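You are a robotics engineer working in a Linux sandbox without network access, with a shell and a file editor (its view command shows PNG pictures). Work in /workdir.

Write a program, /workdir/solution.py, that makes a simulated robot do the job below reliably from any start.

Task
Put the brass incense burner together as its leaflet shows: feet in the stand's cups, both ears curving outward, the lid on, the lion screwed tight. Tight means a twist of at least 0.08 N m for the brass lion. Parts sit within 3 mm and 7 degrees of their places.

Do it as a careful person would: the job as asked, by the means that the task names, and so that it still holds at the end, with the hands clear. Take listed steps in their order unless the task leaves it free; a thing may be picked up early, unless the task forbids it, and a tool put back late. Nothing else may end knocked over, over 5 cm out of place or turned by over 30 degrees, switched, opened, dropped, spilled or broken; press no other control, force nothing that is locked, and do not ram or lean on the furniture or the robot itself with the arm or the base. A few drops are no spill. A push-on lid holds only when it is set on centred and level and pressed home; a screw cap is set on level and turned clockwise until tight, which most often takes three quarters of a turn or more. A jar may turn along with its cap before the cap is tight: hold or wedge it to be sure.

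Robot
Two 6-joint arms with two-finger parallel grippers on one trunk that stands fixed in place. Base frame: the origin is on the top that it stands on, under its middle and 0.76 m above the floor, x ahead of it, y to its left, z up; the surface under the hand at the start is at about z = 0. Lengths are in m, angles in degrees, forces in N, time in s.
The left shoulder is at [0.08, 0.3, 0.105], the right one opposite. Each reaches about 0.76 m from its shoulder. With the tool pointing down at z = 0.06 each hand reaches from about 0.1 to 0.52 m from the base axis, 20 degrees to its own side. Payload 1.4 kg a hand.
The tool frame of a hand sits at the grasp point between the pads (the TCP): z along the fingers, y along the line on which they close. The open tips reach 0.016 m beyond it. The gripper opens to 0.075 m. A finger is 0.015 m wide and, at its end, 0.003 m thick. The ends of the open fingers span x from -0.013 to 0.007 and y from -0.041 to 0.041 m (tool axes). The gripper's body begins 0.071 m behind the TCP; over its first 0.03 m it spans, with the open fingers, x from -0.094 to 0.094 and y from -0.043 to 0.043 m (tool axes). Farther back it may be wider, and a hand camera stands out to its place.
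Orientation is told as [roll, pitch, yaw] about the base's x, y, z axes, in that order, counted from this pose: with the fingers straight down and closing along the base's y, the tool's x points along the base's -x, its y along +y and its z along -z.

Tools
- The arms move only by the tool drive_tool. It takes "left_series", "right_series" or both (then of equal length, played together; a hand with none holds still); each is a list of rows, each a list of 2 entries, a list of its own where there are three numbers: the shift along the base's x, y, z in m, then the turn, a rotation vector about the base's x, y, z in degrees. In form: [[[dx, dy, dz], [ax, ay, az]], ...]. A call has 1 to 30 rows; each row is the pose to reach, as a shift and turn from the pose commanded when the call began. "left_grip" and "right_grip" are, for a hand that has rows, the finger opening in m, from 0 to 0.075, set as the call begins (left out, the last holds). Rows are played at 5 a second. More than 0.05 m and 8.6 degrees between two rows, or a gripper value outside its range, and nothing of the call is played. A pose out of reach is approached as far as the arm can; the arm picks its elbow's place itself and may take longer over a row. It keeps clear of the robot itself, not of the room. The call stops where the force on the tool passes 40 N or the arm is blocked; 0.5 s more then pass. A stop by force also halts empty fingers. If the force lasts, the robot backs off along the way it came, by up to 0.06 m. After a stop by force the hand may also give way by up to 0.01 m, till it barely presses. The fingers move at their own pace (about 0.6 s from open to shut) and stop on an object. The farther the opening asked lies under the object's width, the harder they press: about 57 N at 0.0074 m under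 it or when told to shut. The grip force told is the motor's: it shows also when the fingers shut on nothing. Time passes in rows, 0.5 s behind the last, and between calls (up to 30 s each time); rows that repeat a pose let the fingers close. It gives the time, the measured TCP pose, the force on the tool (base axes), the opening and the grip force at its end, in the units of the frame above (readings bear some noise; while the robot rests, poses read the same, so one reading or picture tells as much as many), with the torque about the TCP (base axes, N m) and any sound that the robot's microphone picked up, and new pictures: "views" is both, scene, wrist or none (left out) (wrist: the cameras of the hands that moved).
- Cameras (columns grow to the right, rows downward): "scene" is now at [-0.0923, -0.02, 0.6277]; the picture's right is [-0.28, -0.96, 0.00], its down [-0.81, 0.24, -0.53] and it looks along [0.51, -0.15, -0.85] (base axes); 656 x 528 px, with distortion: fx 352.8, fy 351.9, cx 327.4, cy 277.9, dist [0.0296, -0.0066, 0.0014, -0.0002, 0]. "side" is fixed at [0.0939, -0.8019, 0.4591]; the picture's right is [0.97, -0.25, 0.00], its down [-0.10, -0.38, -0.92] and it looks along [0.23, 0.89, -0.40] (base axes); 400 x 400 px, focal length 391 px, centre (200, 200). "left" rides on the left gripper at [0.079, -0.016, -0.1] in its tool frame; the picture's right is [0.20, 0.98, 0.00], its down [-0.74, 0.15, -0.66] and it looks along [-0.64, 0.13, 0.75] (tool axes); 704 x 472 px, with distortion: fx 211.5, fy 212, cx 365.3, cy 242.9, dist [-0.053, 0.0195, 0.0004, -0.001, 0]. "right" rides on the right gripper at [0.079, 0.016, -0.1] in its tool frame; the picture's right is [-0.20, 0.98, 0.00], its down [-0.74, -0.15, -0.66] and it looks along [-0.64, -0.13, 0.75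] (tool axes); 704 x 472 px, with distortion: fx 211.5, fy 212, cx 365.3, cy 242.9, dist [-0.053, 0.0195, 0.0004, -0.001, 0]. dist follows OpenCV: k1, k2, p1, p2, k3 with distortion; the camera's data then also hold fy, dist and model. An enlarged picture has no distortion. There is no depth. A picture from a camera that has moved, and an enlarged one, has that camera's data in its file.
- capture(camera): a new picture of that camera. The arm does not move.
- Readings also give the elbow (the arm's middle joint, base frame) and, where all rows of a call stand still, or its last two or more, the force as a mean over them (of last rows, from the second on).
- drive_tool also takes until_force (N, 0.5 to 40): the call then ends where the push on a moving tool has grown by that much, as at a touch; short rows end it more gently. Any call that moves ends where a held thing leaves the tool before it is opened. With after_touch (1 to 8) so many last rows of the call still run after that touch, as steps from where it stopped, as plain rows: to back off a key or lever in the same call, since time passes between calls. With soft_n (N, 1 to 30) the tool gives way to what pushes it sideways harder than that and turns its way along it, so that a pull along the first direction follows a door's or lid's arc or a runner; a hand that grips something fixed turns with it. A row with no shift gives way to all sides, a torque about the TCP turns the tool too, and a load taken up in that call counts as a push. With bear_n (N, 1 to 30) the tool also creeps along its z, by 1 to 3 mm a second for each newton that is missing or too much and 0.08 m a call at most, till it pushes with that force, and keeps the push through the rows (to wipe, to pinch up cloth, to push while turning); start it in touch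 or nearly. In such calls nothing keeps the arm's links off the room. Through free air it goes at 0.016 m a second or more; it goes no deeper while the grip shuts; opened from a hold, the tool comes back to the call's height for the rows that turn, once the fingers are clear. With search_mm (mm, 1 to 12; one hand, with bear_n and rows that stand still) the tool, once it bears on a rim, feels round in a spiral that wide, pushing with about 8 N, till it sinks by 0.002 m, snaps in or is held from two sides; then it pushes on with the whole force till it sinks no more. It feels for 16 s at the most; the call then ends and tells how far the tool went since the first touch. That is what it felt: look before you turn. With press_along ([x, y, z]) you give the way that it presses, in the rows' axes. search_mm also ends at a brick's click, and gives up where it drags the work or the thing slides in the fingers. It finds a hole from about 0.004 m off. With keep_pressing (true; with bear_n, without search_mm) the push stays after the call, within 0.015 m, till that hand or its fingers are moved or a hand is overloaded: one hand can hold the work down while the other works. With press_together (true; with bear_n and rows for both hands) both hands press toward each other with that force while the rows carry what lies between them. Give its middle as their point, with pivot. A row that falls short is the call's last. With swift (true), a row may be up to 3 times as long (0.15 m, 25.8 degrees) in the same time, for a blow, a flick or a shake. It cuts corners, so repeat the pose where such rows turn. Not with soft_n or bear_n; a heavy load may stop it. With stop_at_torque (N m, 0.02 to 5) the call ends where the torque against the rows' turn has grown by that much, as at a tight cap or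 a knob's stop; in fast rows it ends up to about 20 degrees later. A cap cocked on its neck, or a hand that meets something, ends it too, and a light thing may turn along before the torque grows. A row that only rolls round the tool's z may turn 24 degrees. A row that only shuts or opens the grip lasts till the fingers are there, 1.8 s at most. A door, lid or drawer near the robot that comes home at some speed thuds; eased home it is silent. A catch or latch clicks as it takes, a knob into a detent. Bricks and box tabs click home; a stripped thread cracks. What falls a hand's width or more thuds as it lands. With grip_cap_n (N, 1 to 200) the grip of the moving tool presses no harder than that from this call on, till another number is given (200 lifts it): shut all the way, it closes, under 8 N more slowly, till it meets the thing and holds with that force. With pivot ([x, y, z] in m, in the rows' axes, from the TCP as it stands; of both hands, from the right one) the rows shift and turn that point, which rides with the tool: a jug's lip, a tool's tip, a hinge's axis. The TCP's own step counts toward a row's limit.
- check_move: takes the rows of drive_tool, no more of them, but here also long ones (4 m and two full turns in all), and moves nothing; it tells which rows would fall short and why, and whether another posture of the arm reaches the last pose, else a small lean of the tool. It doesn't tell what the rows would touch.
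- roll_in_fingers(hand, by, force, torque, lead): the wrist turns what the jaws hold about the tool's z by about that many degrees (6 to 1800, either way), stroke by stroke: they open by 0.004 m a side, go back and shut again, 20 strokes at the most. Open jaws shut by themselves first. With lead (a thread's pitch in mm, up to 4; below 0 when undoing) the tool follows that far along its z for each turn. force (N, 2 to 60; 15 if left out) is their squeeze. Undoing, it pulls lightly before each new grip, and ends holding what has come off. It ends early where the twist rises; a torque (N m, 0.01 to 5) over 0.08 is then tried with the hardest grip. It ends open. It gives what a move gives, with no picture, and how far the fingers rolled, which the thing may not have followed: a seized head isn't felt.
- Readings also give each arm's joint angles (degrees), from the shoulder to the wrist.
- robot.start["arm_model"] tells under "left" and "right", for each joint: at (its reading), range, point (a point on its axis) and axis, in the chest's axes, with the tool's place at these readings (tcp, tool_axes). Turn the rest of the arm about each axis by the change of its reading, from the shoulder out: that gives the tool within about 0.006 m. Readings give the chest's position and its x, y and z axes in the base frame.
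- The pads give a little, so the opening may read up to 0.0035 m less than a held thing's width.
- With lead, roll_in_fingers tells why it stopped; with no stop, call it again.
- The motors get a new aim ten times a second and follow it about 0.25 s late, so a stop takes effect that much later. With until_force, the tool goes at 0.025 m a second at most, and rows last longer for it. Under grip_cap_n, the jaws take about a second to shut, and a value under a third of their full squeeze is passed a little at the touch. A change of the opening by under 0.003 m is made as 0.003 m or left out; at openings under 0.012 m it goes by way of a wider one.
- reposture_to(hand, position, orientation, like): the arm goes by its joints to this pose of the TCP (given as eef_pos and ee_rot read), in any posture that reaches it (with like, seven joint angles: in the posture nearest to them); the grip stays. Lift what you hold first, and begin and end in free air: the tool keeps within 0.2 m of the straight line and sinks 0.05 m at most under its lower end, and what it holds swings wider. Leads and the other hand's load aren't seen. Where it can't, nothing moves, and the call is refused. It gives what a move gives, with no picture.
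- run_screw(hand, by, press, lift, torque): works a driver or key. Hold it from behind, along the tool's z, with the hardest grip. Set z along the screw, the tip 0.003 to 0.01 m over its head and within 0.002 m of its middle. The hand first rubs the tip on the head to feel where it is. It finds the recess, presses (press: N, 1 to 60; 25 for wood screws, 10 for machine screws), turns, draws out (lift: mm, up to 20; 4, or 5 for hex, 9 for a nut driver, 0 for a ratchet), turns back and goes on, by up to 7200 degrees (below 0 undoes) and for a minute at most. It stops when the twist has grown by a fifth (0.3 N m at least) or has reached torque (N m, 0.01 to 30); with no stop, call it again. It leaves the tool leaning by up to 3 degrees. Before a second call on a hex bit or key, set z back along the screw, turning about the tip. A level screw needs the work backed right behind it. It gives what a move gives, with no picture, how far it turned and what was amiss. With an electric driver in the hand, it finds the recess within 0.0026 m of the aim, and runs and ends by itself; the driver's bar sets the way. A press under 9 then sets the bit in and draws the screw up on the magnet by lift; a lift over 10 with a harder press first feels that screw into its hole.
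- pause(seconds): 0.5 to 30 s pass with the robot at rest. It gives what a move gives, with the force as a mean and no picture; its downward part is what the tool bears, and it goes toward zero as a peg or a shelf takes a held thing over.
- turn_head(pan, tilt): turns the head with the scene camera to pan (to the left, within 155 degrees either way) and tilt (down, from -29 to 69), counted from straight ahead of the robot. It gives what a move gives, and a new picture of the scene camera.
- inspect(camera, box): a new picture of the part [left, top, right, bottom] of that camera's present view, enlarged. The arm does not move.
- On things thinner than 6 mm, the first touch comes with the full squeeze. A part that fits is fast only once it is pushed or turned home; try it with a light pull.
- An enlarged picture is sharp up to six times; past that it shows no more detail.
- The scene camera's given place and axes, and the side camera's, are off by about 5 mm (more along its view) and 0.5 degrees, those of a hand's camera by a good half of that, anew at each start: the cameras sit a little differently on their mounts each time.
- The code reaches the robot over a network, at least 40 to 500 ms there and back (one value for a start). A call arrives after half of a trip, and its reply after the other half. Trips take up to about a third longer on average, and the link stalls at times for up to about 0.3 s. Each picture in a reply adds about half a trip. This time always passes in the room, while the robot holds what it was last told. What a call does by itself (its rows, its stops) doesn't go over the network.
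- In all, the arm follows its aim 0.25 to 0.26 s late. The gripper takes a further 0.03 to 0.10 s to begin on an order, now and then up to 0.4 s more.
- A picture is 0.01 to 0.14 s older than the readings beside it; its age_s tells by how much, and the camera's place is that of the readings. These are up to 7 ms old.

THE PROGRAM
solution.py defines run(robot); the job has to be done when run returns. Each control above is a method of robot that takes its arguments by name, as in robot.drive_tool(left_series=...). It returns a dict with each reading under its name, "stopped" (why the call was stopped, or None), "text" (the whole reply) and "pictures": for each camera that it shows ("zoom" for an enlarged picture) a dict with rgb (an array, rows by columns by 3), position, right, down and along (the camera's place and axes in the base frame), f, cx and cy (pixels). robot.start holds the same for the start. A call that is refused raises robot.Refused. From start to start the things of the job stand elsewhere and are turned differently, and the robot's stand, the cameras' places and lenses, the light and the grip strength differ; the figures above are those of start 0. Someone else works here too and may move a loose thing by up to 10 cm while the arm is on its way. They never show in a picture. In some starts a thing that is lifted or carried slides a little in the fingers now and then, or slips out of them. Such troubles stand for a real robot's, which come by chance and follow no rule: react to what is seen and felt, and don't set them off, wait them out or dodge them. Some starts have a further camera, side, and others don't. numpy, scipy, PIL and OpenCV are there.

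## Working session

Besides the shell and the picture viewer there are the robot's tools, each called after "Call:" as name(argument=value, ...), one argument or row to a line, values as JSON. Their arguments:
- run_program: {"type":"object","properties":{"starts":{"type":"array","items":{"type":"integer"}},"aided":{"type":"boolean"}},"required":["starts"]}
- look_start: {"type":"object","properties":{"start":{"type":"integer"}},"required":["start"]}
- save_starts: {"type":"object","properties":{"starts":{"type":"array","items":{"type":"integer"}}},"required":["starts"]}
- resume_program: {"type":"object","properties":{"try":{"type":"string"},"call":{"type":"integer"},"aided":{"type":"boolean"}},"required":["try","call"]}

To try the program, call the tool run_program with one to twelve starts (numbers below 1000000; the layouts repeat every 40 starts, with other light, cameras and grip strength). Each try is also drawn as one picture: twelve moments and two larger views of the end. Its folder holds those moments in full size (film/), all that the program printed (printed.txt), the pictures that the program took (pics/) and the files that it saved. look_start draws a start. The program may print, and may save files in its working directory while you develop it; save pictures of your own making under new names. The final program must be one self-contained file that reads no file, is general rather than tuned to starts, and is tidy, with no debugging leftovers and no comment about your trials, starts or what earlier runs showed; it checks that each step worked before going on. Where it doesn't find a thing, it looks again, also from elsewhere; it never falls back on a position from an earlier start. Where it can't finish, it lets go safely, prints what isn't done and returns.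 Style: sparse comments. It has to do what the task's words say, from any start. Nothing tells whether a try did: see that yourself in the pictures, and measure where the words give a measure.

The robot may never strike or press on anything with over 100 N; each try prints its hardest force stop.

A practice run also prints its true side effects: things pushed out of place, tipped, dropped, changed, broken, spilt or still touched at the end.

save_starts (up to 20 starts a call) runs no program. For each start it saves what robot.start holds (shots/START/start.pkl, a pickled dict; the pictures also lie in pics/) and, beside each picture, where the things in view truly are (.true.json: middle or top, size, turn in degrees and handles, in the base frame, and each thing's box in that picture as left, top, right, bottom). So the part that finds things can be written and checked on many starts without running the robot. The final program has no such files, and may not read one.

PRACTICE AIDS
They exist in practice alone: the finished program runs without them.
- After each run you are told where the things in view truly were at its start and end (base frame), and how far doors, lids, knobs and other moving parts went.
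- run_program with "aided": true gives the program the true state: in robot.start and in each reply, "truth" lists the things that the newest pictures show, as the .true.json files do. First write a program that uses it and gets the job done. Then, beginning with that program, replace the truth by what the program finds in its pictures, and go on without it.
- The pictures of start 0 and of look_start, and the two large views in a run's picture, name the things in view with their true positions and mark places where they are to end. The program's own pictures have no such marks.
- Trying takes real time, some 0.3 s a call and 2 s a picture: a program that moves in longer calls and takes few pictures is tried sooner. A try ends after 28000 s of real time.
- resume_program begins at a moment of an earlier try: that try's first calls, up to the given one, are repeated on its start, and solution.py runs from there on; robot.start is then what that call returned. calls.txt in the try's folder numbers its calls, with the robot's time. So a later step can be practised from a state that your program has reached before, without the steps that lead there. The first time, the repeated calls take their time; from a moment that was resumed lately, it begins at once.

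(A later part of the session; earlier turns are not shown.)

```bash
cd /workdir/dev && ls -la . src exp && wc -l src/*.py && cat mk.sh
```

```text
.:
total 371024
drwxr-xr-x 5 agent agent      4096 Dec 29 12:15 .
drwxr-xr-x 7 agent agent      4096 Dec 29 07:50 ..
-rw-r--r-- 1 agent agent      2243 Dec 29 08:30 P.pkl
-rw-r--r-- 1 agent agent       276 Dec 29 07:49 a.py
-rw-r--r-- 1 agent agent       467 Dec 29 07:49 b.py
-rw-r--r-- 1 agent agent      2403 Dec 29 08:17 ba.py
-rw-r--r-- 1 agent agent       781 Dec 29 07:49 c.py
-rw-r--r-- 1 agent agent      1546 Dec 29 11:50 cells.py
-rw-r--r-- 1 agent agent       346 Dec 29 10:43 ck.py
-rw-r--r-- 1 agent agent      3175 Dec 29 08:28 ds.py
-rw-r--r-- 1 agent agent 120585130 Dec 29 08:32 ds_006_start18.pkl
-rw-r--r-- 1 agent agent 114581992 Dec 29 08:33 ds_006_start2.pkl
-rw-r--r-- 1 agent agent 120577998 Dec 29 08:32 ds_006_start23.pkl
-rw-r--r-- 1 agent agent      2877 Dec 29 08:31 em.py
drwxr-xr-x 2 agent agent      4096 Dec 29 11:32 exp
-rw-r--r-- 1 agent agent      2592 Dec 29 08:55 fg.py
-rw-r--r-- 1 agent agent     71384 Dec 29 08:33 hs.pkl
-rw-r--r-- 1 agent agent   8657214 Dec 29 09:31 ims.pkl
-rw-r--r-- 1 agent agent      1550 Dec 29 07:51 kin.py
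-rw-r--r-- 1 agent agent      2312 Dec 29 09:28 lib.py
-rw-r--r-- 1 agent agent    914723 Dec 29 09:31 m0.png
-rw-r--r-- 1 agent agent   3010402 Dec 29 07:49 m1.png
-rw-r--r-- 1 agent agent   2877232 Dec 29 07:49 m2.png
-rw-r--r-- 1 agent agent   2778933 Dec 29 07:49 m3.png
-rw-r--r-- 1 agent agent   2846785 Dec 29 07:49 m4.png
-rwxr-xr-x 1 agent agent        55 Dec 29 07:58 mk.sh
-rw-r--r-- 1 agent agent      3021 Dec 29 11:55 o1.txt
-rw-r--r-- 1 agent agent      3440 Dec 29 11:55 o2.txt
-rw-r--r-- 1 agent agent      3287 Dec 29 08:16 pm.py
drwxr-xr-x 2 agent agent      4096 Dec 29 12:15 src
drwxr-xr-x 2 agent agent      4096 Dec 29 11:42 src_v1
-rw-r--r-- 1 agent agent       361 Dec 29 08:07 t1.py
-rw-r--r-- 1 agent agent       686 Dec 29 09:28 t10.py
-rw-r--r-- 1 agent agent      2196 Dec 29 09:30 t11.py
-rw-r--r-- 1 agent agent       706 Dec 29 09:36 t12.py
-rw-r--r-- 1 agent agent       767 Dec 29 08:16 t2.py
-rw-r--r-- 1 agent agent       449 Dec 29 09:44 t20.py
-rw-r--r-- 1 agent agent      1903 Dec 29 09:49 t21.py
-rw-r--r-- 1 agent agent      1043 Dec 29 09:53 t22.py
-rw-r--r-- 1 agent agent       552 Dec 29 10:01 t23.py
-rw-r--r-- 1 agent agent      1198 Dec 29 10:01 t24.py
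-rw-r--r-- 1 agent agent       569 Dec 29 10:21 t25.py
-rw-r--r-- 1 agent agent       792 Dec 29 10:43 t26.py
-rw-r--r-- 1 agent agent      1017 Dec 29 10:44 t27.py
-rw-r--r-- 1 agent agent      3071 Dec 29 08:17 t3.py
-rw-r--r-- 1 agent agent      1265 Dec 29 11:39 t30.py
-rw-r--r-- 1 agent agent       774 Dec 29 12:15 t31.py
-rw-r--r-- 1 agent agent      1179 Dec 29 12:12 t32.py
-rw-r--r-- 1 agent agent      1875 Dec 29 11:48 t33.py
-rw-r--r-- 1 agent agent       575 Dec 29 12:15 t34.py
-rw-r--r-- 1 agent agent      1011 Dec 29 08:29 t4.py
-rw-r--r-- 1 agent agent      1056 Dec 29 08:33 t5.py
-rw-r--r-- 1 agent agent      2371 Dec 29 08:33 t6.py
-rw-r--r-- 1 agent agent       554 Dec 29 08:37 t7.py
-rw-r--r-- 1 agent agent       981 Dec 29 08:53 t8.py
-rw-r--r-- 1 agent agent       569 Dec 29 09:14 t9.py
-rw-r--r-- 1 agent agent       464 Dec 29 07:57 t_kin.py
-rw-r--r-- 1 agent agent       689 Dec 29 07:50 util.py
-rw-r--r-- 1 agent agent   1050801 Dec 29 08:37 v1.png
-rw-r--r-- 1 agent agent   1750422 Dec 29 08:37 v2.png

exp:
total 68
drwxr-xr-x 2 agent agent 4096 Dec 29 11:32 .
drwxr-xr-x 5 agent agent 4096 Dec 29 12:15 ..
-rw-r--r-- 1 agent agent 3345 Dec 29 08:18 base.py
-rw-r--r-- 1 agent agent 4925 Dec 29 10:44 dbg.py
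-rw-r--r-- 1 agent agent 2222 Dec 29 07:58 e1.py
-rw-r--r-- 1 agent agent 1168 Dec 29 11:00 e10.py
-rw-r--r-- 1 agent agent 1690 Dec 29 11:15 e11.py
-rw-r--r-- 1 agent agent  607 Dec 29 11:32 e12.py
-rw-r--r-- 1 agent agent 2423 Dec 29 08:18 e2.py
-rw-r--r-- 1 agent agent 1240 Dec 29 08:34 e3.py
-rw-r--r-- 1 agent agent 1002 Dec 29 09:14 e4.py
-rw-r--r-- 1 agent agent  719 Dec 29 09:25 e5.py
-rw-r--r-- 1 agent agent  948 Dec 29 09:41 e6.py
-rw-r--r-- 1 agent agent 1501 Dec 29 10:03 e7.py
-rw-r--r-- 1 agent agent 1651 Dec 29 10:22 e8.py
-rw-r--r-- 1 agent agent 1478 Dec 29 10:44 e9.py

src:
total 140
drwxr-xr-x 2 agent agent  4096 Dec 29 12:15 .
drwxr-xr-x 5 agent agent  4096 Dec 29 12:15 ..
-rw-r--r-- 1 agent agent  1853 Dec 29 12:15 00_math.py
-rw-r--r-- 1 agent agent  3730 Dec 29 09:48 10_kin.py
-rw-r--r-- 1 agent agent  3841 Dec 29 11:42 20_mesh.py
-rw-r--r-- 1 agent agent  4947 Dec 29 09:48 25_parts.py
-rw-r--r-- 1 agent agent 12223 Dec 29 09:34 30_vision.py
-rw-r--r-- 1 agent agent  2091 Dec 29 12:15 35_pictures.py
-rw-r--r-- 1 agent agent  6326 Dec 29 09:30 37_search.py
-rw-r--r-- 1 agent agent  4729 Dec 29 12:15 40_arm.py
-rw-r--r-- 1 agent agent  7026 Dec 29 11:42 45_hand.py
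-rw-r--r-- 1 agent agent 12531 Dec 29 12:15 50_table.py
-rw-r--r-- 1 agent agent  8583 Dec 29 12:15 55_paths.py
-rw-r--r-- 1 agent agent  5965 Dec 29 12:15 60_plan.py
-rw-r--r-- 1 agent agent 11705 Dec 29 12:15 65_steps.py
-rw-r--r-- 1 agent agent  7075 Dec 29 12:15 70_handle.py
-rw-r--r-- 1 agent agent  7409 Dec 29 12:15 80_screw.py
-rw-r--r-- 1 agent agent  4251 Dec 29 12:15 89_job.py
    78 src/00_math.py
    75 src/10_kin.py
    90 src/20_mesh.py
    98 src/25_parts.py
   250 src/30_vision.py
    35 src/35_pictures.py
   107 src/37_search.py
    99 src/40_arm.py
   137 src/45_hand.py
   255 src/50_table.py
   164 src/55_paths.py
   109 src/60_plan.py
   206 src/65_steps.py
   147 src/70_handle.py
   141 src/80_screw.py
   114 src/89_job.py
  2105 total
#!/bin/bash
cd /workdir/dev; cat "$@" > ../solution.py
```

```bash
cd /workdir/dev && cat src/40_arm.py src/45_hand.py
```

```text
# ---------------------------------------------------------------- moving an arm

DEAD_BAND = np.array([0.25, 0.7, 0.75, 0.95, 0.65, 0.7]) * DEG
STIFFNESS = np.array([80, 80, 80, 10, 10, 10.0])
OPEN = 0.075


class Trouble(Exception):
    """A step did not work out and may be tried again."""


def between(a, b, n):
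    return [a + (b - a) * k / n for k in range(1, n + 1)]


class Drive:
    """The motors of one arm. Each joint rests within a dead band of its aim, so aims lead the wanted angles."""

    def __init__(self, robot, side):
        self.robot, self.side = robot, side
        self.chain = Chain(robot.start["arm_model"][side], np.array(robot.start["chest position"]))
        self.sag, self.band = np.zeros(6), DEAD_BAND.copy()
        self.weight, self.weight_at, self.opening = 0, np.zeros(3), OPEN
        self.take(robot.start)
        self.resync()

    @staticmethod
    def pose_in(reply, side):
        turn = Rotation.from_euler("xyz", reply[side + "_ee_rot"], degrees=True).as_matrix()
        return pose(reply[side + "_eef_pos"], turn @ TOOL_DOWN)

    def take(self, reply):
        self.reply, self.gap = reply, reply[self.side + "_finger_gap"]
        self.q = self.chain.ik(self.pose_in(reply, self.side))

    def resync(self):
        """Makes the present pose the commanded one."""
        self.aim = self.q
        self.take(self.robot.reposture_to(hand=self.side, position=self.reply[self.side + "_eef_pos"],
                                          orientation=self.reply[self.side + "_ee_rot"]))

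    def play(self, aims, grip=None, **options):
        steps = []
        for before, aim in zip([self.aim, *aims], aims):
            d = offset(self.chain.fk(aim), self.chain.fk(before))
            size = max(np.linalg.norm(d[:3]) / 0.035, np.linalg.norm(d[3:]) / (7 * DEG),
                       np.abs(aim - before).max() / (7 * DEG))
            steps += between(before, aim, int(size) + 1)
        if grip is not None:
            options[self.side + "_grip"] = float(np.clip(grip, 0, OPEN))
            self.opening = grip or self.opening
        for k in range(0, len(steps), 30):
            start, chunk = self.chain.fk(self.aim), steps[k:k + 30]
            rows = [[d[:3].tolist(), (d[3:] / DEG).tolist()] for d in (offset(self.chain.fk(q), start) for q in chunk)]
            self.take(self.robot.drive_tool(**{self.side + "_series": rows}, **options))
            self.aim = chunk[-1]
            if self.reply["stopped"]:
                self.resync()
                raise Trouble(f"the {self.side} arm was stopped: {self.reply['stopped']}")

    def set_grip(self, grip, **options):
        self.play([self.aim] * 2, grip, **options)

    def lead(self, q, push=0):
        """What the aims have to add to these angles to bear the load and to push down with a force."""
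        J = lever(self.chain.fk(q)[:3, :3] @ self.weight_at) @ self.chain.jacobian(q)
        return self.sag + J[2] * (self.weight - push) / STIFFNESS

    def follow(self, path, push=0, learn=True, **options):
        """Leads the joints along a path, pushing down meanwhile if asked to, and leaves them slack at its end."""
        lean, aims = np.zeros(6), []
        for before, q in zip([self.q, *path], path):
            lean = np.clip(lean + (q - before) / (0.04 * DEG), -1, 1)
            aims.append(q + self.lead(q, push) + self.band * lean)
        self.play([*aims, *aims[-1:] * 3, path[-1] + self.lead(path[-1])], **options)
        if learn and not push:
            short = np.where(np.abs(lean) == 1, np.clip(path[-1] - self.q, -2 * DEG, 2 * DEG), 0)
            self.sag += 0.35 * short
            self.band = np.clip(self.band + 0.2 * short * lean, 0.5 * DEAD_BAND, 2.5 * DEAD_BAND)

    def settle(self, goal, point, within, tries=8):
        """Brings a point of the hand to its place at the goal, each time moving only the joints that pay."""
        J = lever(self.chain.fk(goal)[:3, :3] @ point) @ self.chain.jacobian(goal)
        J[3:] *= 0.05
        scatter = (J ** 2).sum(0) * (0.12 * DEG) ** 2
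        for _ in range(tries):
            miss = J @ (goal - self.q)
            if np.linalg.norm(miss) < within:
                return
            options = []
            for chosen in itertools.product((False, True), repeat=6):
                step = np.zeros(6)
                if any(chosen):
                    step[[*chosen]] = np.linalg.lstsq(J[:, [*chosen]], miss, rcond=None)[0]
                    options.append((((miss - J @ step) ** 2).sum() + scatter[[*chosen]].sum(), step))
            step = min(options, key=lambda option: option[0])[1]
            self.follow([self.q + np.where(step != 0, np.sign(step) * np.maximum(np.abs(step), 0.05 * DEG), 0)])


# ---------------------------------------------------------------- where a hand truly is

def gripper_balls():
    """Balls that fill the shut gripper of the right arm: centre, radius, and the side to which they open."""
    balls, z = [], 14.5
    while z > -60:
        far, inner, outer = finger_section(z)
        r = (outer - inner) / 2
        step = max(1.4 * r, 3)
        balls += [(x, side * (inner + r), z, r, side) for side in (-1, 1)
                  for x in np.linspace(far + r, 6.3 - r, int((6.3 - far - 2 * r) / step) + 2)]
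        z -= step
    balls += [(x, y, -74, 19, 0) for x in (-81, -56, -31, -6) for y in (-48, -24, 0, 24, 48)]
    balls += [(-44, 0, z, 37, 0) for z in (-105, -135, -166)]
    balls += [(10, 3, -108, 13, 0), (35, 7, -108, 13, 0), (58, 11, -108, 13, 0), (83, 16, -106, 24, 0)]
    return np.array(balls) * [MM, MM, MM, MM, 1]


# Balls along the links, each as a blend of the skeleton's points.
LINK_BALLS = np.array([np.maximum(1 - np.abs(np.arange(4) - s), 0) for s in (*np.linspace(0.8, 2, 7), 2.5, 3)])


def heading_pose(position, heading, tilt):
    return pose(position, rot(EZ * heading) @ rot(-EY * tilt) @ TOOL_DOWN)


class Arm(Drive):
    """An arm with a running estimate of how its hand lies off the motors' readings."""

    def __init__(self, robot, side):
        super().__init__(robot, side)
        self.outward = np.sign(self.chain.base[1])
        self.balls = gripper_balls() * [1, -self.outward, 1, 1, -self.outward]
        self.radii = np.r_[self.balls[:, 3], np.full(len(LINK_BALLS), 0.05)]
        self.held, self.hold, self.grip, self.calibrated = None, None, None, False
        self.errors = np.zeros(self.effects(self.q).shape[1])
        self.unknown = np.eye(len(self.errors))
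        self.last_seen = self.q
        picture = robot.start["pictures"][side]
        start = Drive.pose_in(robot.start, side)
        self.hand = Body(start)
        self.camera = View(picture, self.hand, inv(start) @ camera_pose(picture))

    def effects(self, q):
        """How each unknown moves the hand: drift, joint zeros, gear ratios, bending, the base, the camera's mount."""
        tool, points, axes = self.chain.frames(q)
        J, wrist = self.chain.jacobian(q), apply(tool, self.chain.wrist)
        weights = [((points[1] + points[2]) / 2, 13), ((points[2] + points[3]) / 2, 10), ((points[3] + wrist) / 2, 4.5),
                   (wrist, 4), (wrist + 0.07 * tool[:3, 2], 7.5), (apply(tool, self.weight_at), self.weight)]
        load = np.array([sum(np.cross(at - points[j], -weight * EZ) @ axes[j] for at, weight in weights[max(j - 1, 0):])
                         for j in range(6)])
        mount = block_diag(tool[:3, :3] * 0.5 * MM, tool[:3, :3] * 0.4 * DEG)
        return np.hstack([J * np.array([0.1, 0.12, 0.12, 0.25, 0.45, 0.45]) * DEG, J * 1.8 * DEG,
                          J * (q - np.radians([0, 0, 100, 50, 90, 0])) * 0.012,
                          J * load * np.array([0, 0.3, 0.3, 1.2, 2.5, 2.5]) * DEG,
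                          lever(tool[:3, 3] - self.chain.base) @ np.sqrt(doubt(7, 3, 1.2, 0.7)), mount])

    def fading(self, q):
        fade = np.ones(len(self.errors))
        fade[:6] = np.exp(-np.abs(q - self.last_seen).sum() / (50 * DEG))
        return fade

    def true(self, q):
        return nudge(self.chain.fk(q), self.effects(q) @ (self.fading(q) * self.errors))

    def joints_for(self, T):
        """The readings at which the hand truly has this pose; NaN where there are none."""
        q = self.chain.ik(T)
        for _ in range(3):
            if np.isnan(q).any():
                break
            q = self.chain.ik(self.chain.fk(q) @ inv(self.true(q)) @ T)
        return q

    def expect(self):
        """Sets the hand's body to where the readings put it."""
        fade, X = self.fading(self.q), self.effects(self.q)
        self.errors, self.last_seen = self.errors * fade, self.q
        self.unknown = self.unknown * np.outer(fade, fade) + np.diag(1 - fade ** 2)
        self.hand.expect(self.true(self.q), X @ self.unknown @ X.T + doubt(0.3, 0.3, 0.1, 0.1))
        if self.held:
            self.held.T = self.hand.T @ self.hold

    def learn(self):
        """Takes in where the last fit has found the hand."""
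        gain = self.unknown @ self.effects(self.q).T @ np.linalg.inv(self.hand.doubt)
        self.errors = self.errors + gain @ offset(self.hand.T, self.hand.expected)
        self.unknown = self.unknown - gain @ (self.hand.doubt - self.hand.doubt_left) @ gain.T

    def screens(self):
        """The bodies of the arm that may hide things."""
        points = self.chain.skeleton(self.q) / MM
        links = Shape([rod(a, b, 42, sides=8) for a, b in zip(points, points[1:])])
        return [Rider(self.hand, fingers_shape(self.gap / MM + 1.5)), Rider(self.hand, PALM), Body(np.eye(4), links)]

    def gripper(self, hand, gap):
        return apply(hand, self.balls[:, :3] + self.balls[:, 4:] * EY * np.asarray(gap)[..., None, None] / 2)

    def bulk(self, q, hand, gap):
        """The centres of the balls that stand for gripper and links, for one posture or a stack of them."""
        return np.concatenate([self.gripper(hand, gap), LINK_BALLS @ self.chain.skeleton(q)], -2)

    def volume(self, path, gap):
        """The balls of the arm and its load at each posture of a path: centres and radii."""
        hands = np.array([self.true(q) for q in path])
        load = apply(hands @ self.hold, self.held.shape.sparse) if self.held else np.zeros((len(path), 0, 3))
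        return np.hstack([self.bulk(np.array(path), hands, gap), load]), np.r_[self.radii, np.zeros(load.shape[1])]

    def strain(self, q):
        """How awkward postures are; infinite for those that are out of bounds."""
        room = self.chain.room(q) / DEG
        q = np.nan_to_num(q) / DEG
        allowed = (room > 3) & (q[..., 0] < 88) & (q[..., 0] > -60) & (q[..., 1] > -36) & (q[..., 2] > 22)
        return np.where(allowed, 3 / np.maximum(room, 3) + ((q[..., 4] - 90) / 75) ** 4 + (q[..., 5] / 115) ** 4
                        + np.maximum(45 - q[..., 2], 0) / 25 + np.maximum(-15 - q[..., 1], 0) / 20, np.inf)

    def eased(self, T):
        """Joints for a pose, or for the nearest one tipped outward that the wrist allows."""
        across = unit(np.cross(T[:3, 3] - self.chain.base, EZ))
        for tip in range(0, 70, 3):
            q = self.joints_for(nudge(T, np.r_[0, 0, 0, across * tip * DEG]))
            if np.isfinite(self.strain(q)):
                return q
        return np.full(6, np.nan)

    def tucked(self, heading, radius=0.25, height=0.28, tilt=45):
        place = self.chain.base[:2] + radius * np.array([np.cos(heading), np.sin(heading)])
        return self.chain.ik(heading_pose([*place, height], heading, tilt * DEG))

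    @property
    def parking(self):
        return self.tucked(self.outward * 50 * DEG, 0.2, 0.25, 35)

    def bearing(self, point):
        return np.arctan2(point[1] - self.chain.base[1], point[0] - self.chain.base[0])
```

```bash
cd /workdir/dev && cat src/50_table.py src/55_paths.py
```

```text
# ---------------------------------------------------------------- what is where

TURN_STEP = {"bowl": 15, "block": 12, "ear": 12, "lion": 20, "stand": 360, "lid": 360}
WORK_AREA = np.array(list(itertools.product(np.linspace(0.05, 0.62, 8), np.linspace(-0.38, 0.32, 8), (0, 0.1))))
WELL_SEEN = 0.42


def turned(degrees):
    return pose(axes=rot(EZ * degrees * DEG))


SEATS = {"bowl": [pose([0, 0, 26.5 * MM]) @ turned(yaw) for yaw in (0, 120, 240)],
         "ear": [turned(yaw) @ pose([SOCKET_OUT * MM, 0, SOCKET_TOP * MM]) for yaw in (0, 180)],
         "lid": [pose([0, 0, (NECK_TOP - 6.8) * MM]) @ turned(yaw) for yaw in range(0, 360, 30)],
         "lion": [pose([0, 0, (KNOB_TOP + 3) * MM]) @ turned(yaw) for yaw in range(0, 360, 10)]}


class Part(Body):
    """A thing of the job. It rests on the table, is held, or is seated on a carrier."""

    def __init__(self, kind):
        super().__init__(None, SHAPES[kind])
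        self.kind, self.carrier, self.seat = kind, None, None
        self.sure, self.home, self.support, self.detours = False, False, 0, 0

    @property
    def middle(self):
        return apply(self.T, self.shape.middle)

    def play(self):
        """How far it may lie off its seat."""
        return doubt(0.5, 1, 2, 3) if self.kind == "ear" else doubt(0.7, 1, 0.7, 0.1 if self.kind == "lid" else 2)

    def sit(self):
        """Judges from the last fit whether it sits in its place on its carrier."""
        relative = inv(self.carrier.T) @ self.T
        seats = SEATS[self.kind]
        if self.kind in ("lid", "lion"):
            height = relative[2, 3] if self.kind == "lion" else seats[0][2, 3]
            seats = [pose([0, 0, min(height, seats[0][2, 3] + 0.5 * MM)], rot(EZ * yaw_of(relative)))]
        seat = min(seats, key=lambda s: np.abs(s - relative).sum())
        miss = offset(relative, seat)
        self.home = np.hypot(*miss[:2]) < 2.5 * MM and abs(miss[2]) < 2 * MM and np.linalg.norm(miss[3:]) < 6 * DEG
        self.seat = seat if self.home else relative
        return self.home

    def unseat(self):
        self.carrier, self.seat, self.home = None, None, False

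    def suppose(self, T, xy=2, yaw=2):
        """Expects it to rest about there."""
        level = self.kind not in ("ear", "lion") and T[2, 2] > 0.999
        yaw = 0.1 if level and self.kind == "lid" else yaw
        if level and self.carrier is None:
            T = pose([*T[:2, 3], 0], rot(EZ * yaw_of(T)))
        if self.carrier:
            self.expect(T, doubt(xy + 3, 3, 3, yaw + 3))
        else:
            self.expect(T, doubt(xy, 0.3, 0.15, yaw) if level else doubt(xy, 1.2, 3, yaw))


class Table:
    """The parts, as the cameras find them."""

    def __init__(self, robot):
        self.robot = robot
        self.arms = [Arm(robot, side) for side in ("left", "right")]
        picture = robot.start["pictures"]["scene"]
        self.head = Body(camera_pose(picture), None, doubt(0.1, 8, 0.6, 0.01))
        self.camera = View(picture, self.head)
        self.parts = [Part(kind) for kind in ("stand", "bowl", "lid", "block", "ear", "ear", "lion")]
        self.stand, self.bowl, self.lid, self.block, *self.ears, self.lion = self.parts
        self.pieces = [self.bowl, *self.ears, self.lid, self.lion]
        self.leaflet, self.chart = None, None

    def carrier_of(self, part):
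        return {"bowl": self.stand, "lion": self.lid}.get(part.kind, self.bowl)

    def holder(self, part):
        return next((arm for arm in self.arms if arm.held is part), None)

    def loose(self, part):
        return part.carrier is None and not self.holder(part)

    def placed(self):
        return [part for part in self.parts if part.T is not None]

    def burner(self):
        return [self.stand, *(part for part in self.pieces if part.carrier)]

    def in_sight(self, view, part):
        blockers = [*self.placed(), *self.screens()]
        return len(view.contour(part, blockers)[0]) > max(0.5 * len(view.contour(part, [part])[0]), 40)

    def screens(self):
        return [screen for arm in self.arms for screen in arm.screens()]

    def links(self, parts):
        return [(part, part.carrier, part.seat, part.play()) for part in parts if part.carrier in parts]

    def fit_burner(self, view, T, blockers):
        """Fits the stand with all that sits on it, starting from a pose of the stand."""
        parts = self.burner()
        for part in parts:
            part.suppose(part.carrier.T @ part.seat if part.carrier else T, 5, 6)
        support = fit([view], parts, parts, blockers, (5, 2.5, 1.2), self.links(parts))
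        for part in parts:
            part.support = support.get((view, part), 0)
        return np.mean([part.support for part in parts[:2] if part is self.stand or part.home])

    def candidates(self, chart, part):
        if part is self.stand and self.bowl.carrier:
            cloud = np.vstack([apply(inv(part.T) @ member.T, member.shape.cloud) for member in self.burner()])
            whole = types.SimpleNamespace(cloud=cloud, middle=cloud.mean(0), tone="brass")
            return [T for _, T in chart.search(whole, [turned(yaw) for yaw in range(0, 360, 15)], 6)]
        poses = [resting(part.kind, down, yaw=yaw * DEG) for down in RESTS[part.kind]
                 for yaw in range(0, 360, TURN_STEP[part.kind] if down == UPRIGHT else min(TURN_STEP[part.kind], 20))]
        found = [T for _, T in chart.search(part.shape, poses, 8 if len(RESTS[part.kind]) > 2 else 3)]
        if part is self.stand:
            return [T @ turned(yaw) for T in found[:2] for yaw in range(0, 120, 12)]
        if part.kind == "ear" and self.block.T is not None:
            found += [self.block.T @ pose([x, 0, 0.028]) @ turned(yaw) for x in (-0.035, 0.035) for yaw in (90, -90)]
        return found

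    def judge(self, view, chart, part, T, blockers):
        """Fits a part from this pose on. Returns how well edges and colours bear it out."""
        if part is self.stand:
            support = self.fit_burner(view, T, blockers)
            return support, 1 if self.bowl.carrier else chart.match(part.shape, part.T, 0)[0]
        part.suppose(T, 5, 8)
        support = fit([view], [part], [part], blockers, (5, 2.5, 1.2)).get((view, part), 0)
        return support, chart.match(part.shape, part.T, 0)[0]

    def find(self, view, wanted):
        """Confirms or searches the wanted parts in one view. Those that it finds become sure."""
        chart, screens = Chart(view), self.screens()
        chart.cover_leaflet(self.leaflet)

        def blockers():
            return screens + [p for p in self.placed() if p.sure]

        def accept(part):
            for member in self.burner() if part is self.stand else [part]:
                member.sure = True
                if member is not self.block:
                    chart.cover(member)

        def good(support, colour):
            return support > WELL_SEEN and colour > 0.35 and support + colour > 1.05

        for part in self.placed():
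            if part not in wanted and part.carrier is None:
                accept(part)
        for part in wanted:
            before = [(p, p.T) for p in self.placed()]
            if part.T is not None and good(*self.judge(view, chart, part, part.T, blockers())):
                accept(part)
            else:
                for p, T in before:
                    p.T = T
        for part in (part for part in wanted if not part.sure):
            before, results = [(p, p.T) for p in self.parts], []
            for T in self.candidates(chart, part):
                if all(np.linalg.norm(apply(T, part.shape.middle) - p.middle) > 0.02 for p in self.placed() if p.sure):
                    results.append((self.judge(view, chart, part, T, blockers()), part.T))
            best = max(results, key=lambda r: sum(r[0]), default=None)
            if best and good(*best[0]):
                self.judge(view, chart, part, best[1], blockers())
                accept(part)
            else:
                for p, T in before:
                    p.T = T
        return chart

    def wide_view(self, name, camera):
        box = box_round(camera, WORK_AREA)
        return box and View(mosaic(self.robot, name, box, camera.size), camera.body, camera.mount)

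    def find_leaflet(self, view):
        """Finds the large parts, corrects the scene camera's pose by them, and finds the leaflet."""
        whole = View(self.robot.capture(camera="scene")["pictures"]["scene"], self.head)
        self.leaflet = Body(leaflet_in(whole), SHAPES["leaflet"])
        self.find(view, self.parts[:3])
        upright = [part for part in self.parts[:3] if part.sure]
        for part in upright:
            part.suppose(part.T, 10, 3)
        fit([view], upright, [*upright, self.head], spans=(3, 1.5, 1.2))
        self.leaflet.T = leaflet_in(whole)

    def overview(self):
        """Goes over the whole table with the scene camera. What is hidden from it keeps its place."""
        for arm in self.arms:
            arm.expect()
        view = self.wide_view("scene", self.camera)
        if self.leaflet is None:
            self.find_leaflet(view)
        wanted = [part for part in self.parts if self.loose(part) and (not part.sure or self.in_sight(view, part))]
        for part in wanted:
            part.sure = False
        self.chart = self.find(view, wanted)
        if self.stand in wanted and self.stand.sure:
            gone = [part for part in self.burner()[1:] if part.support < 0.25 and self.in_sight(view, part)]
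            gone += [part for part in self.burner()[1:] if part.carrier in gone and part not in gone]
            for part in gone:
                part.unseat()
                part.T, part.sure = None, False
            if gone:
                self.find(view, gone)

    def zoom(self, name, camera, points):
        box = box_round(camera, points, camera.size / 6)
        if box:
            return View(self.robot.inspect(camera=name, box=box)["pictures"]["zoom"], camera.body, camera.mount)

    def look(self, arm, subjects, focus=None, grip=None):
        """Measures hand, load and subjects against each other, with the hand's camera and the scene camera.

        grip is the doubt about the load's place in the hand."""
        for each in self.arms:
            each.expect()
        bodies = [*subjects, arm.held] if arm.held else [*subjects]
        points = np.vstack([apply(p.T, p.shape.hull) for p in bodies]) if focus is None else focus
        points = np.vstack([points + margin for margin in 0.008 * np.vstack([np.eye(3), -np.eye(3)])])
        wrist, scene = self.zoom(arm.side, arm.camera, points), self.zoom("scene", self.camera, points)
        views = [view for view in (wrist, scene) if view]
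        blockers, before = [*self.placed(), *self.screens()], [(p, p.T) for p in bodies]
        for attempt in range(2):
            arm.hand.T, links = arm.hand.expected, self.links(subjects)
            for part, T in before:
                part.suppose(T, 2 + 3 * attempt, 2 + 4 * attempt)
                if not self.loose(part) and not part.carrier:
                    part.expect(T, doubt(100, 100, 50, 50) if part is arm.held else doubt(4, 4, 2, 2))
            if arm.held:
                slack = doubt(0.7, 0.7, 1, 1) if grip is None else grip
                links.append((arm.held, arm.hand, arm.hold, slack + attempt * doubt(3, 3, 8, 8)))
            if wrist and not arm.held and (attempt or not arm.calibrated):
                aim(wrist, subjects, blockers, 3 if arm.calibrated else 8)
            spans = (10, 6, 3, 1.5, 1) if attempt or not arm.calibrated else (5, 2.5, 1.2, 0.8)
            support = fit(views, bodies, [arm.hand, *bodies], blockers, spans, links)
            seen = [max((support.get((view, part), 0) for view in views), default=0)
                    for part in (bodies[0], arm.held or bodies[0])]
            tied = [support.get((wrist, part), 0) for part in subjects] + [support.get((scene, arm.held), 0)]
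            if min(seen) > WELL_SEEN and (not subjects or max(tied) > WELL_SEEN):
                arm.learn()
                if arm.held:
                    arm.hold = inv(arm.hand.T) @ arm.held.T
                for part in bodies:
                    part.support = max(support.get((view, part), 0) for view in views)
                return views
        for part, T in before:
            part.T = T
        bodies[0].sure = not self.loose(bodies[0])
        raise Trouble(f"the {bodies[0].kind} is not where it was expected")


# ---------------------------------------------------------------- moving among things

POST = Shape([rod([0, 0, 0], [0, 0, 600], 48), rod([0, 0, 0], [0, 0, 30], 66)], spacing=8)
ARM_FOOT = Shape([rod([0, 0, 0], [0, 0, 130], 55), box(0, 0, 0, 10, 38, 102)], spacing=8)
APPROACH, HOVER = 0.06, 0.04


def backed(hand, way, lift=0.5):
    """The hand drawn back, and somewhat up, from a grip."""
    return shifted(hand, way * unit(lift * EZ - hand[..., :3, 2]))


def distance(bodies, centres, radii, far):
    """The least distance of sets of balls from some bodies, up to far."""
    points, sizes = centres.reshape(-1, 3), np.broadcast_to(radii, centres.shape[:-1]).ravel()
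    least = np.full(len(points), far)
    for body in bodies:
        local, shape = apply(inv(body.T), points), body.shape
        near = (np.abs(local - shape.middle) - shape.half).max(1) < sizes + far
        for tree, group in zip(shape.trees, (near & (sizes < 0.005), near & (sizes >= 0.005))):
            if group.any():
                found = tree.query(local[group], distance_upper_bound=sizes[group].max() + far)[0]
                least[group] = np.minimum(least[group], found - sizes[group])
    return least.reshape(centres.shape[:-1]).min(-1)


def apart(centres, radii, others, other_radii):
    """The least distance of sets of balls from one other set."""
    gaps = (cdist(centres.reshape(-1, 3), others.reshape(-1, 3)) - other_radii).min(1)
    return (gaps.reshape(centres.shape[:-1]) - radii).min(-1)


class Cell(Table):
    """The table with the two arms that move over it."""

    def __init__(self, robot):
        super().__init__(robot)
        self.fixtures = [Body(np.eye(4), POST), *(Body(pose([*arm.chain.base[:2], 0]), ARM_FOOT) for arm in self.arms)]

    def obstacles(self, *but):
        held = [arm.held for arm in self.arms]
        things = [*self.placed(), self.leaflet] if self.leaflet else []
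        return [body for body in things if body not in but and body not in held] + self.fixtures

    def other(self, arm):
        return self.arms[arm is self.arms[0]]

    def clearance(self, arm, path, gap, bodies):
        """How near the arm and its load come to the table, the bodies or the other arm, at each posture of a path."""
        other, (centres, radii) = self.other(arm), arm.volume(path, gap)
        return np.min([distance(bodies, centres, radii, 0.03), (centres[..., 2] - radii).min(1),
                       apart(centres, radii, *other.volume([other.q], other.gap))], 0)

    def routes(self, arm, goal):
        yield []
        ends = [arm.true(q) for q in (arm.q, goal)]
        for reach in (1, 0.36, 0.27):
            for height in (0.08, 0.12, 0.16, 0.2, 0.24, 0.28):
                stops = []
                for T in ends:
                    out = T[:3, 3] - [*arm.chain.base[:2], T[2, 3]]
                    inward = out * min(reach / np.linalg.norm(out) - 1, 0)
                    stops.append(arm.eased(shifted(T, inward + EZ * max(height - T[2, 3], 0))))
                if not np.isnan(stops).any() and height > min(T[2, 3] for T in ends):
                    yield stops
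        high = [arm.tucked(arm.bearing(apply(T, arm.chain.wrist))) for T in ends]
        lifted = [arm.eased(shifted(T, 0.07 * EZ)) for T in ends]
        yield high
        if not np.isnan(lifted).any():
            yield [lifted[0], *high, lifted[1]]

    def travel(self, arm, goal, gap=None):
        """Takes the first route to these joint angles that keeps clear of everything."""
        if np.isnan(goal).any():
            raise Trouble("a pose is out of reach")
        arm.expect()
        bodies, width, pace = self.obstacles(), max(arm.gap, gap or 0), 0.6 if arm.held else 1
        ends = np.array([arm.chain.fk(q)[:3, 3] for q in (arm.q, goal)])
        at_ends, best = self.clearance(arm, [arm.q, goal], width, bodies), (-0.012, None)
        for stops in self.routes(arm, goal):
            path = []
            for a, b in zip([arm.q, *stops], [*stops, goal]):
                length = np.linalg.norm(arm.chain.fk(a)[:3, 3] - arm.chain.fk(b)[:3, 3])
                path += between(a, b, int(max(length / 0.025, np.abs(a - b).max() / (5 * DEG)) / pace) + 1)
            away = np.linalg.norm(np.array([arm.chain.fk(q)[:3, 3] for q in path])[:, None] - ends, axis=2)
            needed = np.minimum((at_ends + 0.1 * away - MM).min(1), 0.02)
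            worst = (self.clearance(arm, path, width, bodies) - needed).min()
            best = max(best, (worst, path), key=lambda b: b[0])
            if worst >= 0:
                break
        if best[1] is None:
            raise Trouble("no clear way for the arm")
        arm.follow(best[1], grip=gap)
        if np.abs(arm.q - goal).max() > 5 * DEG:
            arm.resync()
            raise Trouble(f"the {arm.side} arm did not get there")

    def line(self, arm, T, step):
        """The postures that move the hand straight to a pose, or None if the joints do not allow it."""
        start = arm.true(arm.q)
        way = offset(T, start)
        n = int(max(np.linalg.norm(way[:3]) / step, np.linalg.norm(way[3:]) / (4 * DEG))) + 1
        path = [arm.joints_for(nudge(start, way * k / n)) for k in range(1, n + 1)]
        return path if (arm.chain.room(np.array(path)) >= min(arm.chain.room(arm.q), 0)).all() else None

    def slide(self, arm, T, step=0.006, **options):
        path = self.line(arm, T, step)
        if not path:
            raise Trouble("a pose is out of reach")
        arm.follow(path, **options)
        return path[-1]

    def back_off(self, arm):
        """Draws the hand out of where it is, by the way that leaves the most room."""
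        arm.expect()
        hand, bodies = arm.true(arm.q), self.obstacles()
        for way in (HOVER, HOVER / 2) if arm.held else (APPROACH, APPROACH / 2):
            ends = [shifted(hand, way * EZ)] if arm.held else [backed(hand, way, lift) for lift in (0.5, 0, 2)]
            paths = list(filter(None, (self.line(arm, T, 0.006) for T in ends)))
            if paths:
                return arm.follow(max(paths, key=lambda path: np.minimum(
                    self.clearance(arm, path, arm.gap, bodies), 0.008).mean()), learn=False)

    def park(self, *arms):
        for arm in arms:
            if np.abs(arm.q - arm.parking).max() > 5 * DEG:
                self.travel(arm, arm.parking)

    def search(self, wanted):
        """Looks for parts with the hands' cameras, from several places, till they are found."""
        known = [part.middle for part in wanted if part.T is not None]
        place = known[0] if known else np.array([0.33, 0, 0])
        arms = sorted(self.arms, key=lambda arm: (bool(arm.held), -arm.outward * place[1]))
        for (swing, radius), arm in itertools.product(((0, 0.2), (-0.6, 0.3), (0.6, 0.3)), arms):
            if all(part.sure for part in wanted):
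                break
            bearing = np.clip(arm.bearing(place), -65 * DEG, 65 * DEG) + swing * arm.outward
            spot = [*arm.chain.base[:2] + radius * np.array([np.cos(bearing), np.sin(bearing)]), 0.22]
            with contextlib.suppress(Trouble):
                self.travel(arm, arm.eased(heading_pose(spot, np.arctan2(*(place - spot)[1::-1]), 10 * DEG)))
                arm.expect()
                view = self.wide_view(arm.side, arm.camera)
                if view:
                    self.find(view, [part for part in wanted if not part.sure])
            self.park(arm)

    def calibrate(self, arm):
        """Finds the hand's camera against the fingers, then the hand against the table."""
        bearing = np.clip(arm.bearing(self.stand.T[:3, 3]), -70 * DEG, 70 * DEG)
        for swing, radius, height, tilt in ((0, 0.2, 0.22, 20), (-0.45, 0.24, 0.2, 25)):
            self.travel(arm, arm.tucked(bearing - swing * arm.outward, radius, height, tilt), OPEN)
            arm.expect()
            if not swing:
                fingers = Body(np.eye(4), fingers_shape(arm.gap / MM))
                camera = Body(arm.camera.mount, None, doubt(3.5, 3.5, 0.05, 0.05))
                view = self.zoom(arm.side, arm.camera, apply(arm.hand.T, fingers.shape.cloud[
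                    fingers.shape.cloud[:, 2] > -0.03] * 1.2))
                view.body, view.mount = camera, np.eye(4)
                if max(fit([view], [fingers], [camera], [Body(np.eye(4), PALM)], (7, 4, 2, 1)).values()) > 0.3:
                    arm.camera.mount = camera.T
            self.look(arm, [*self.burner(), *(p for p in (self.bowl, self.lid) if self.loose(p) and p.sure)])
            arm.calibrated = True
```

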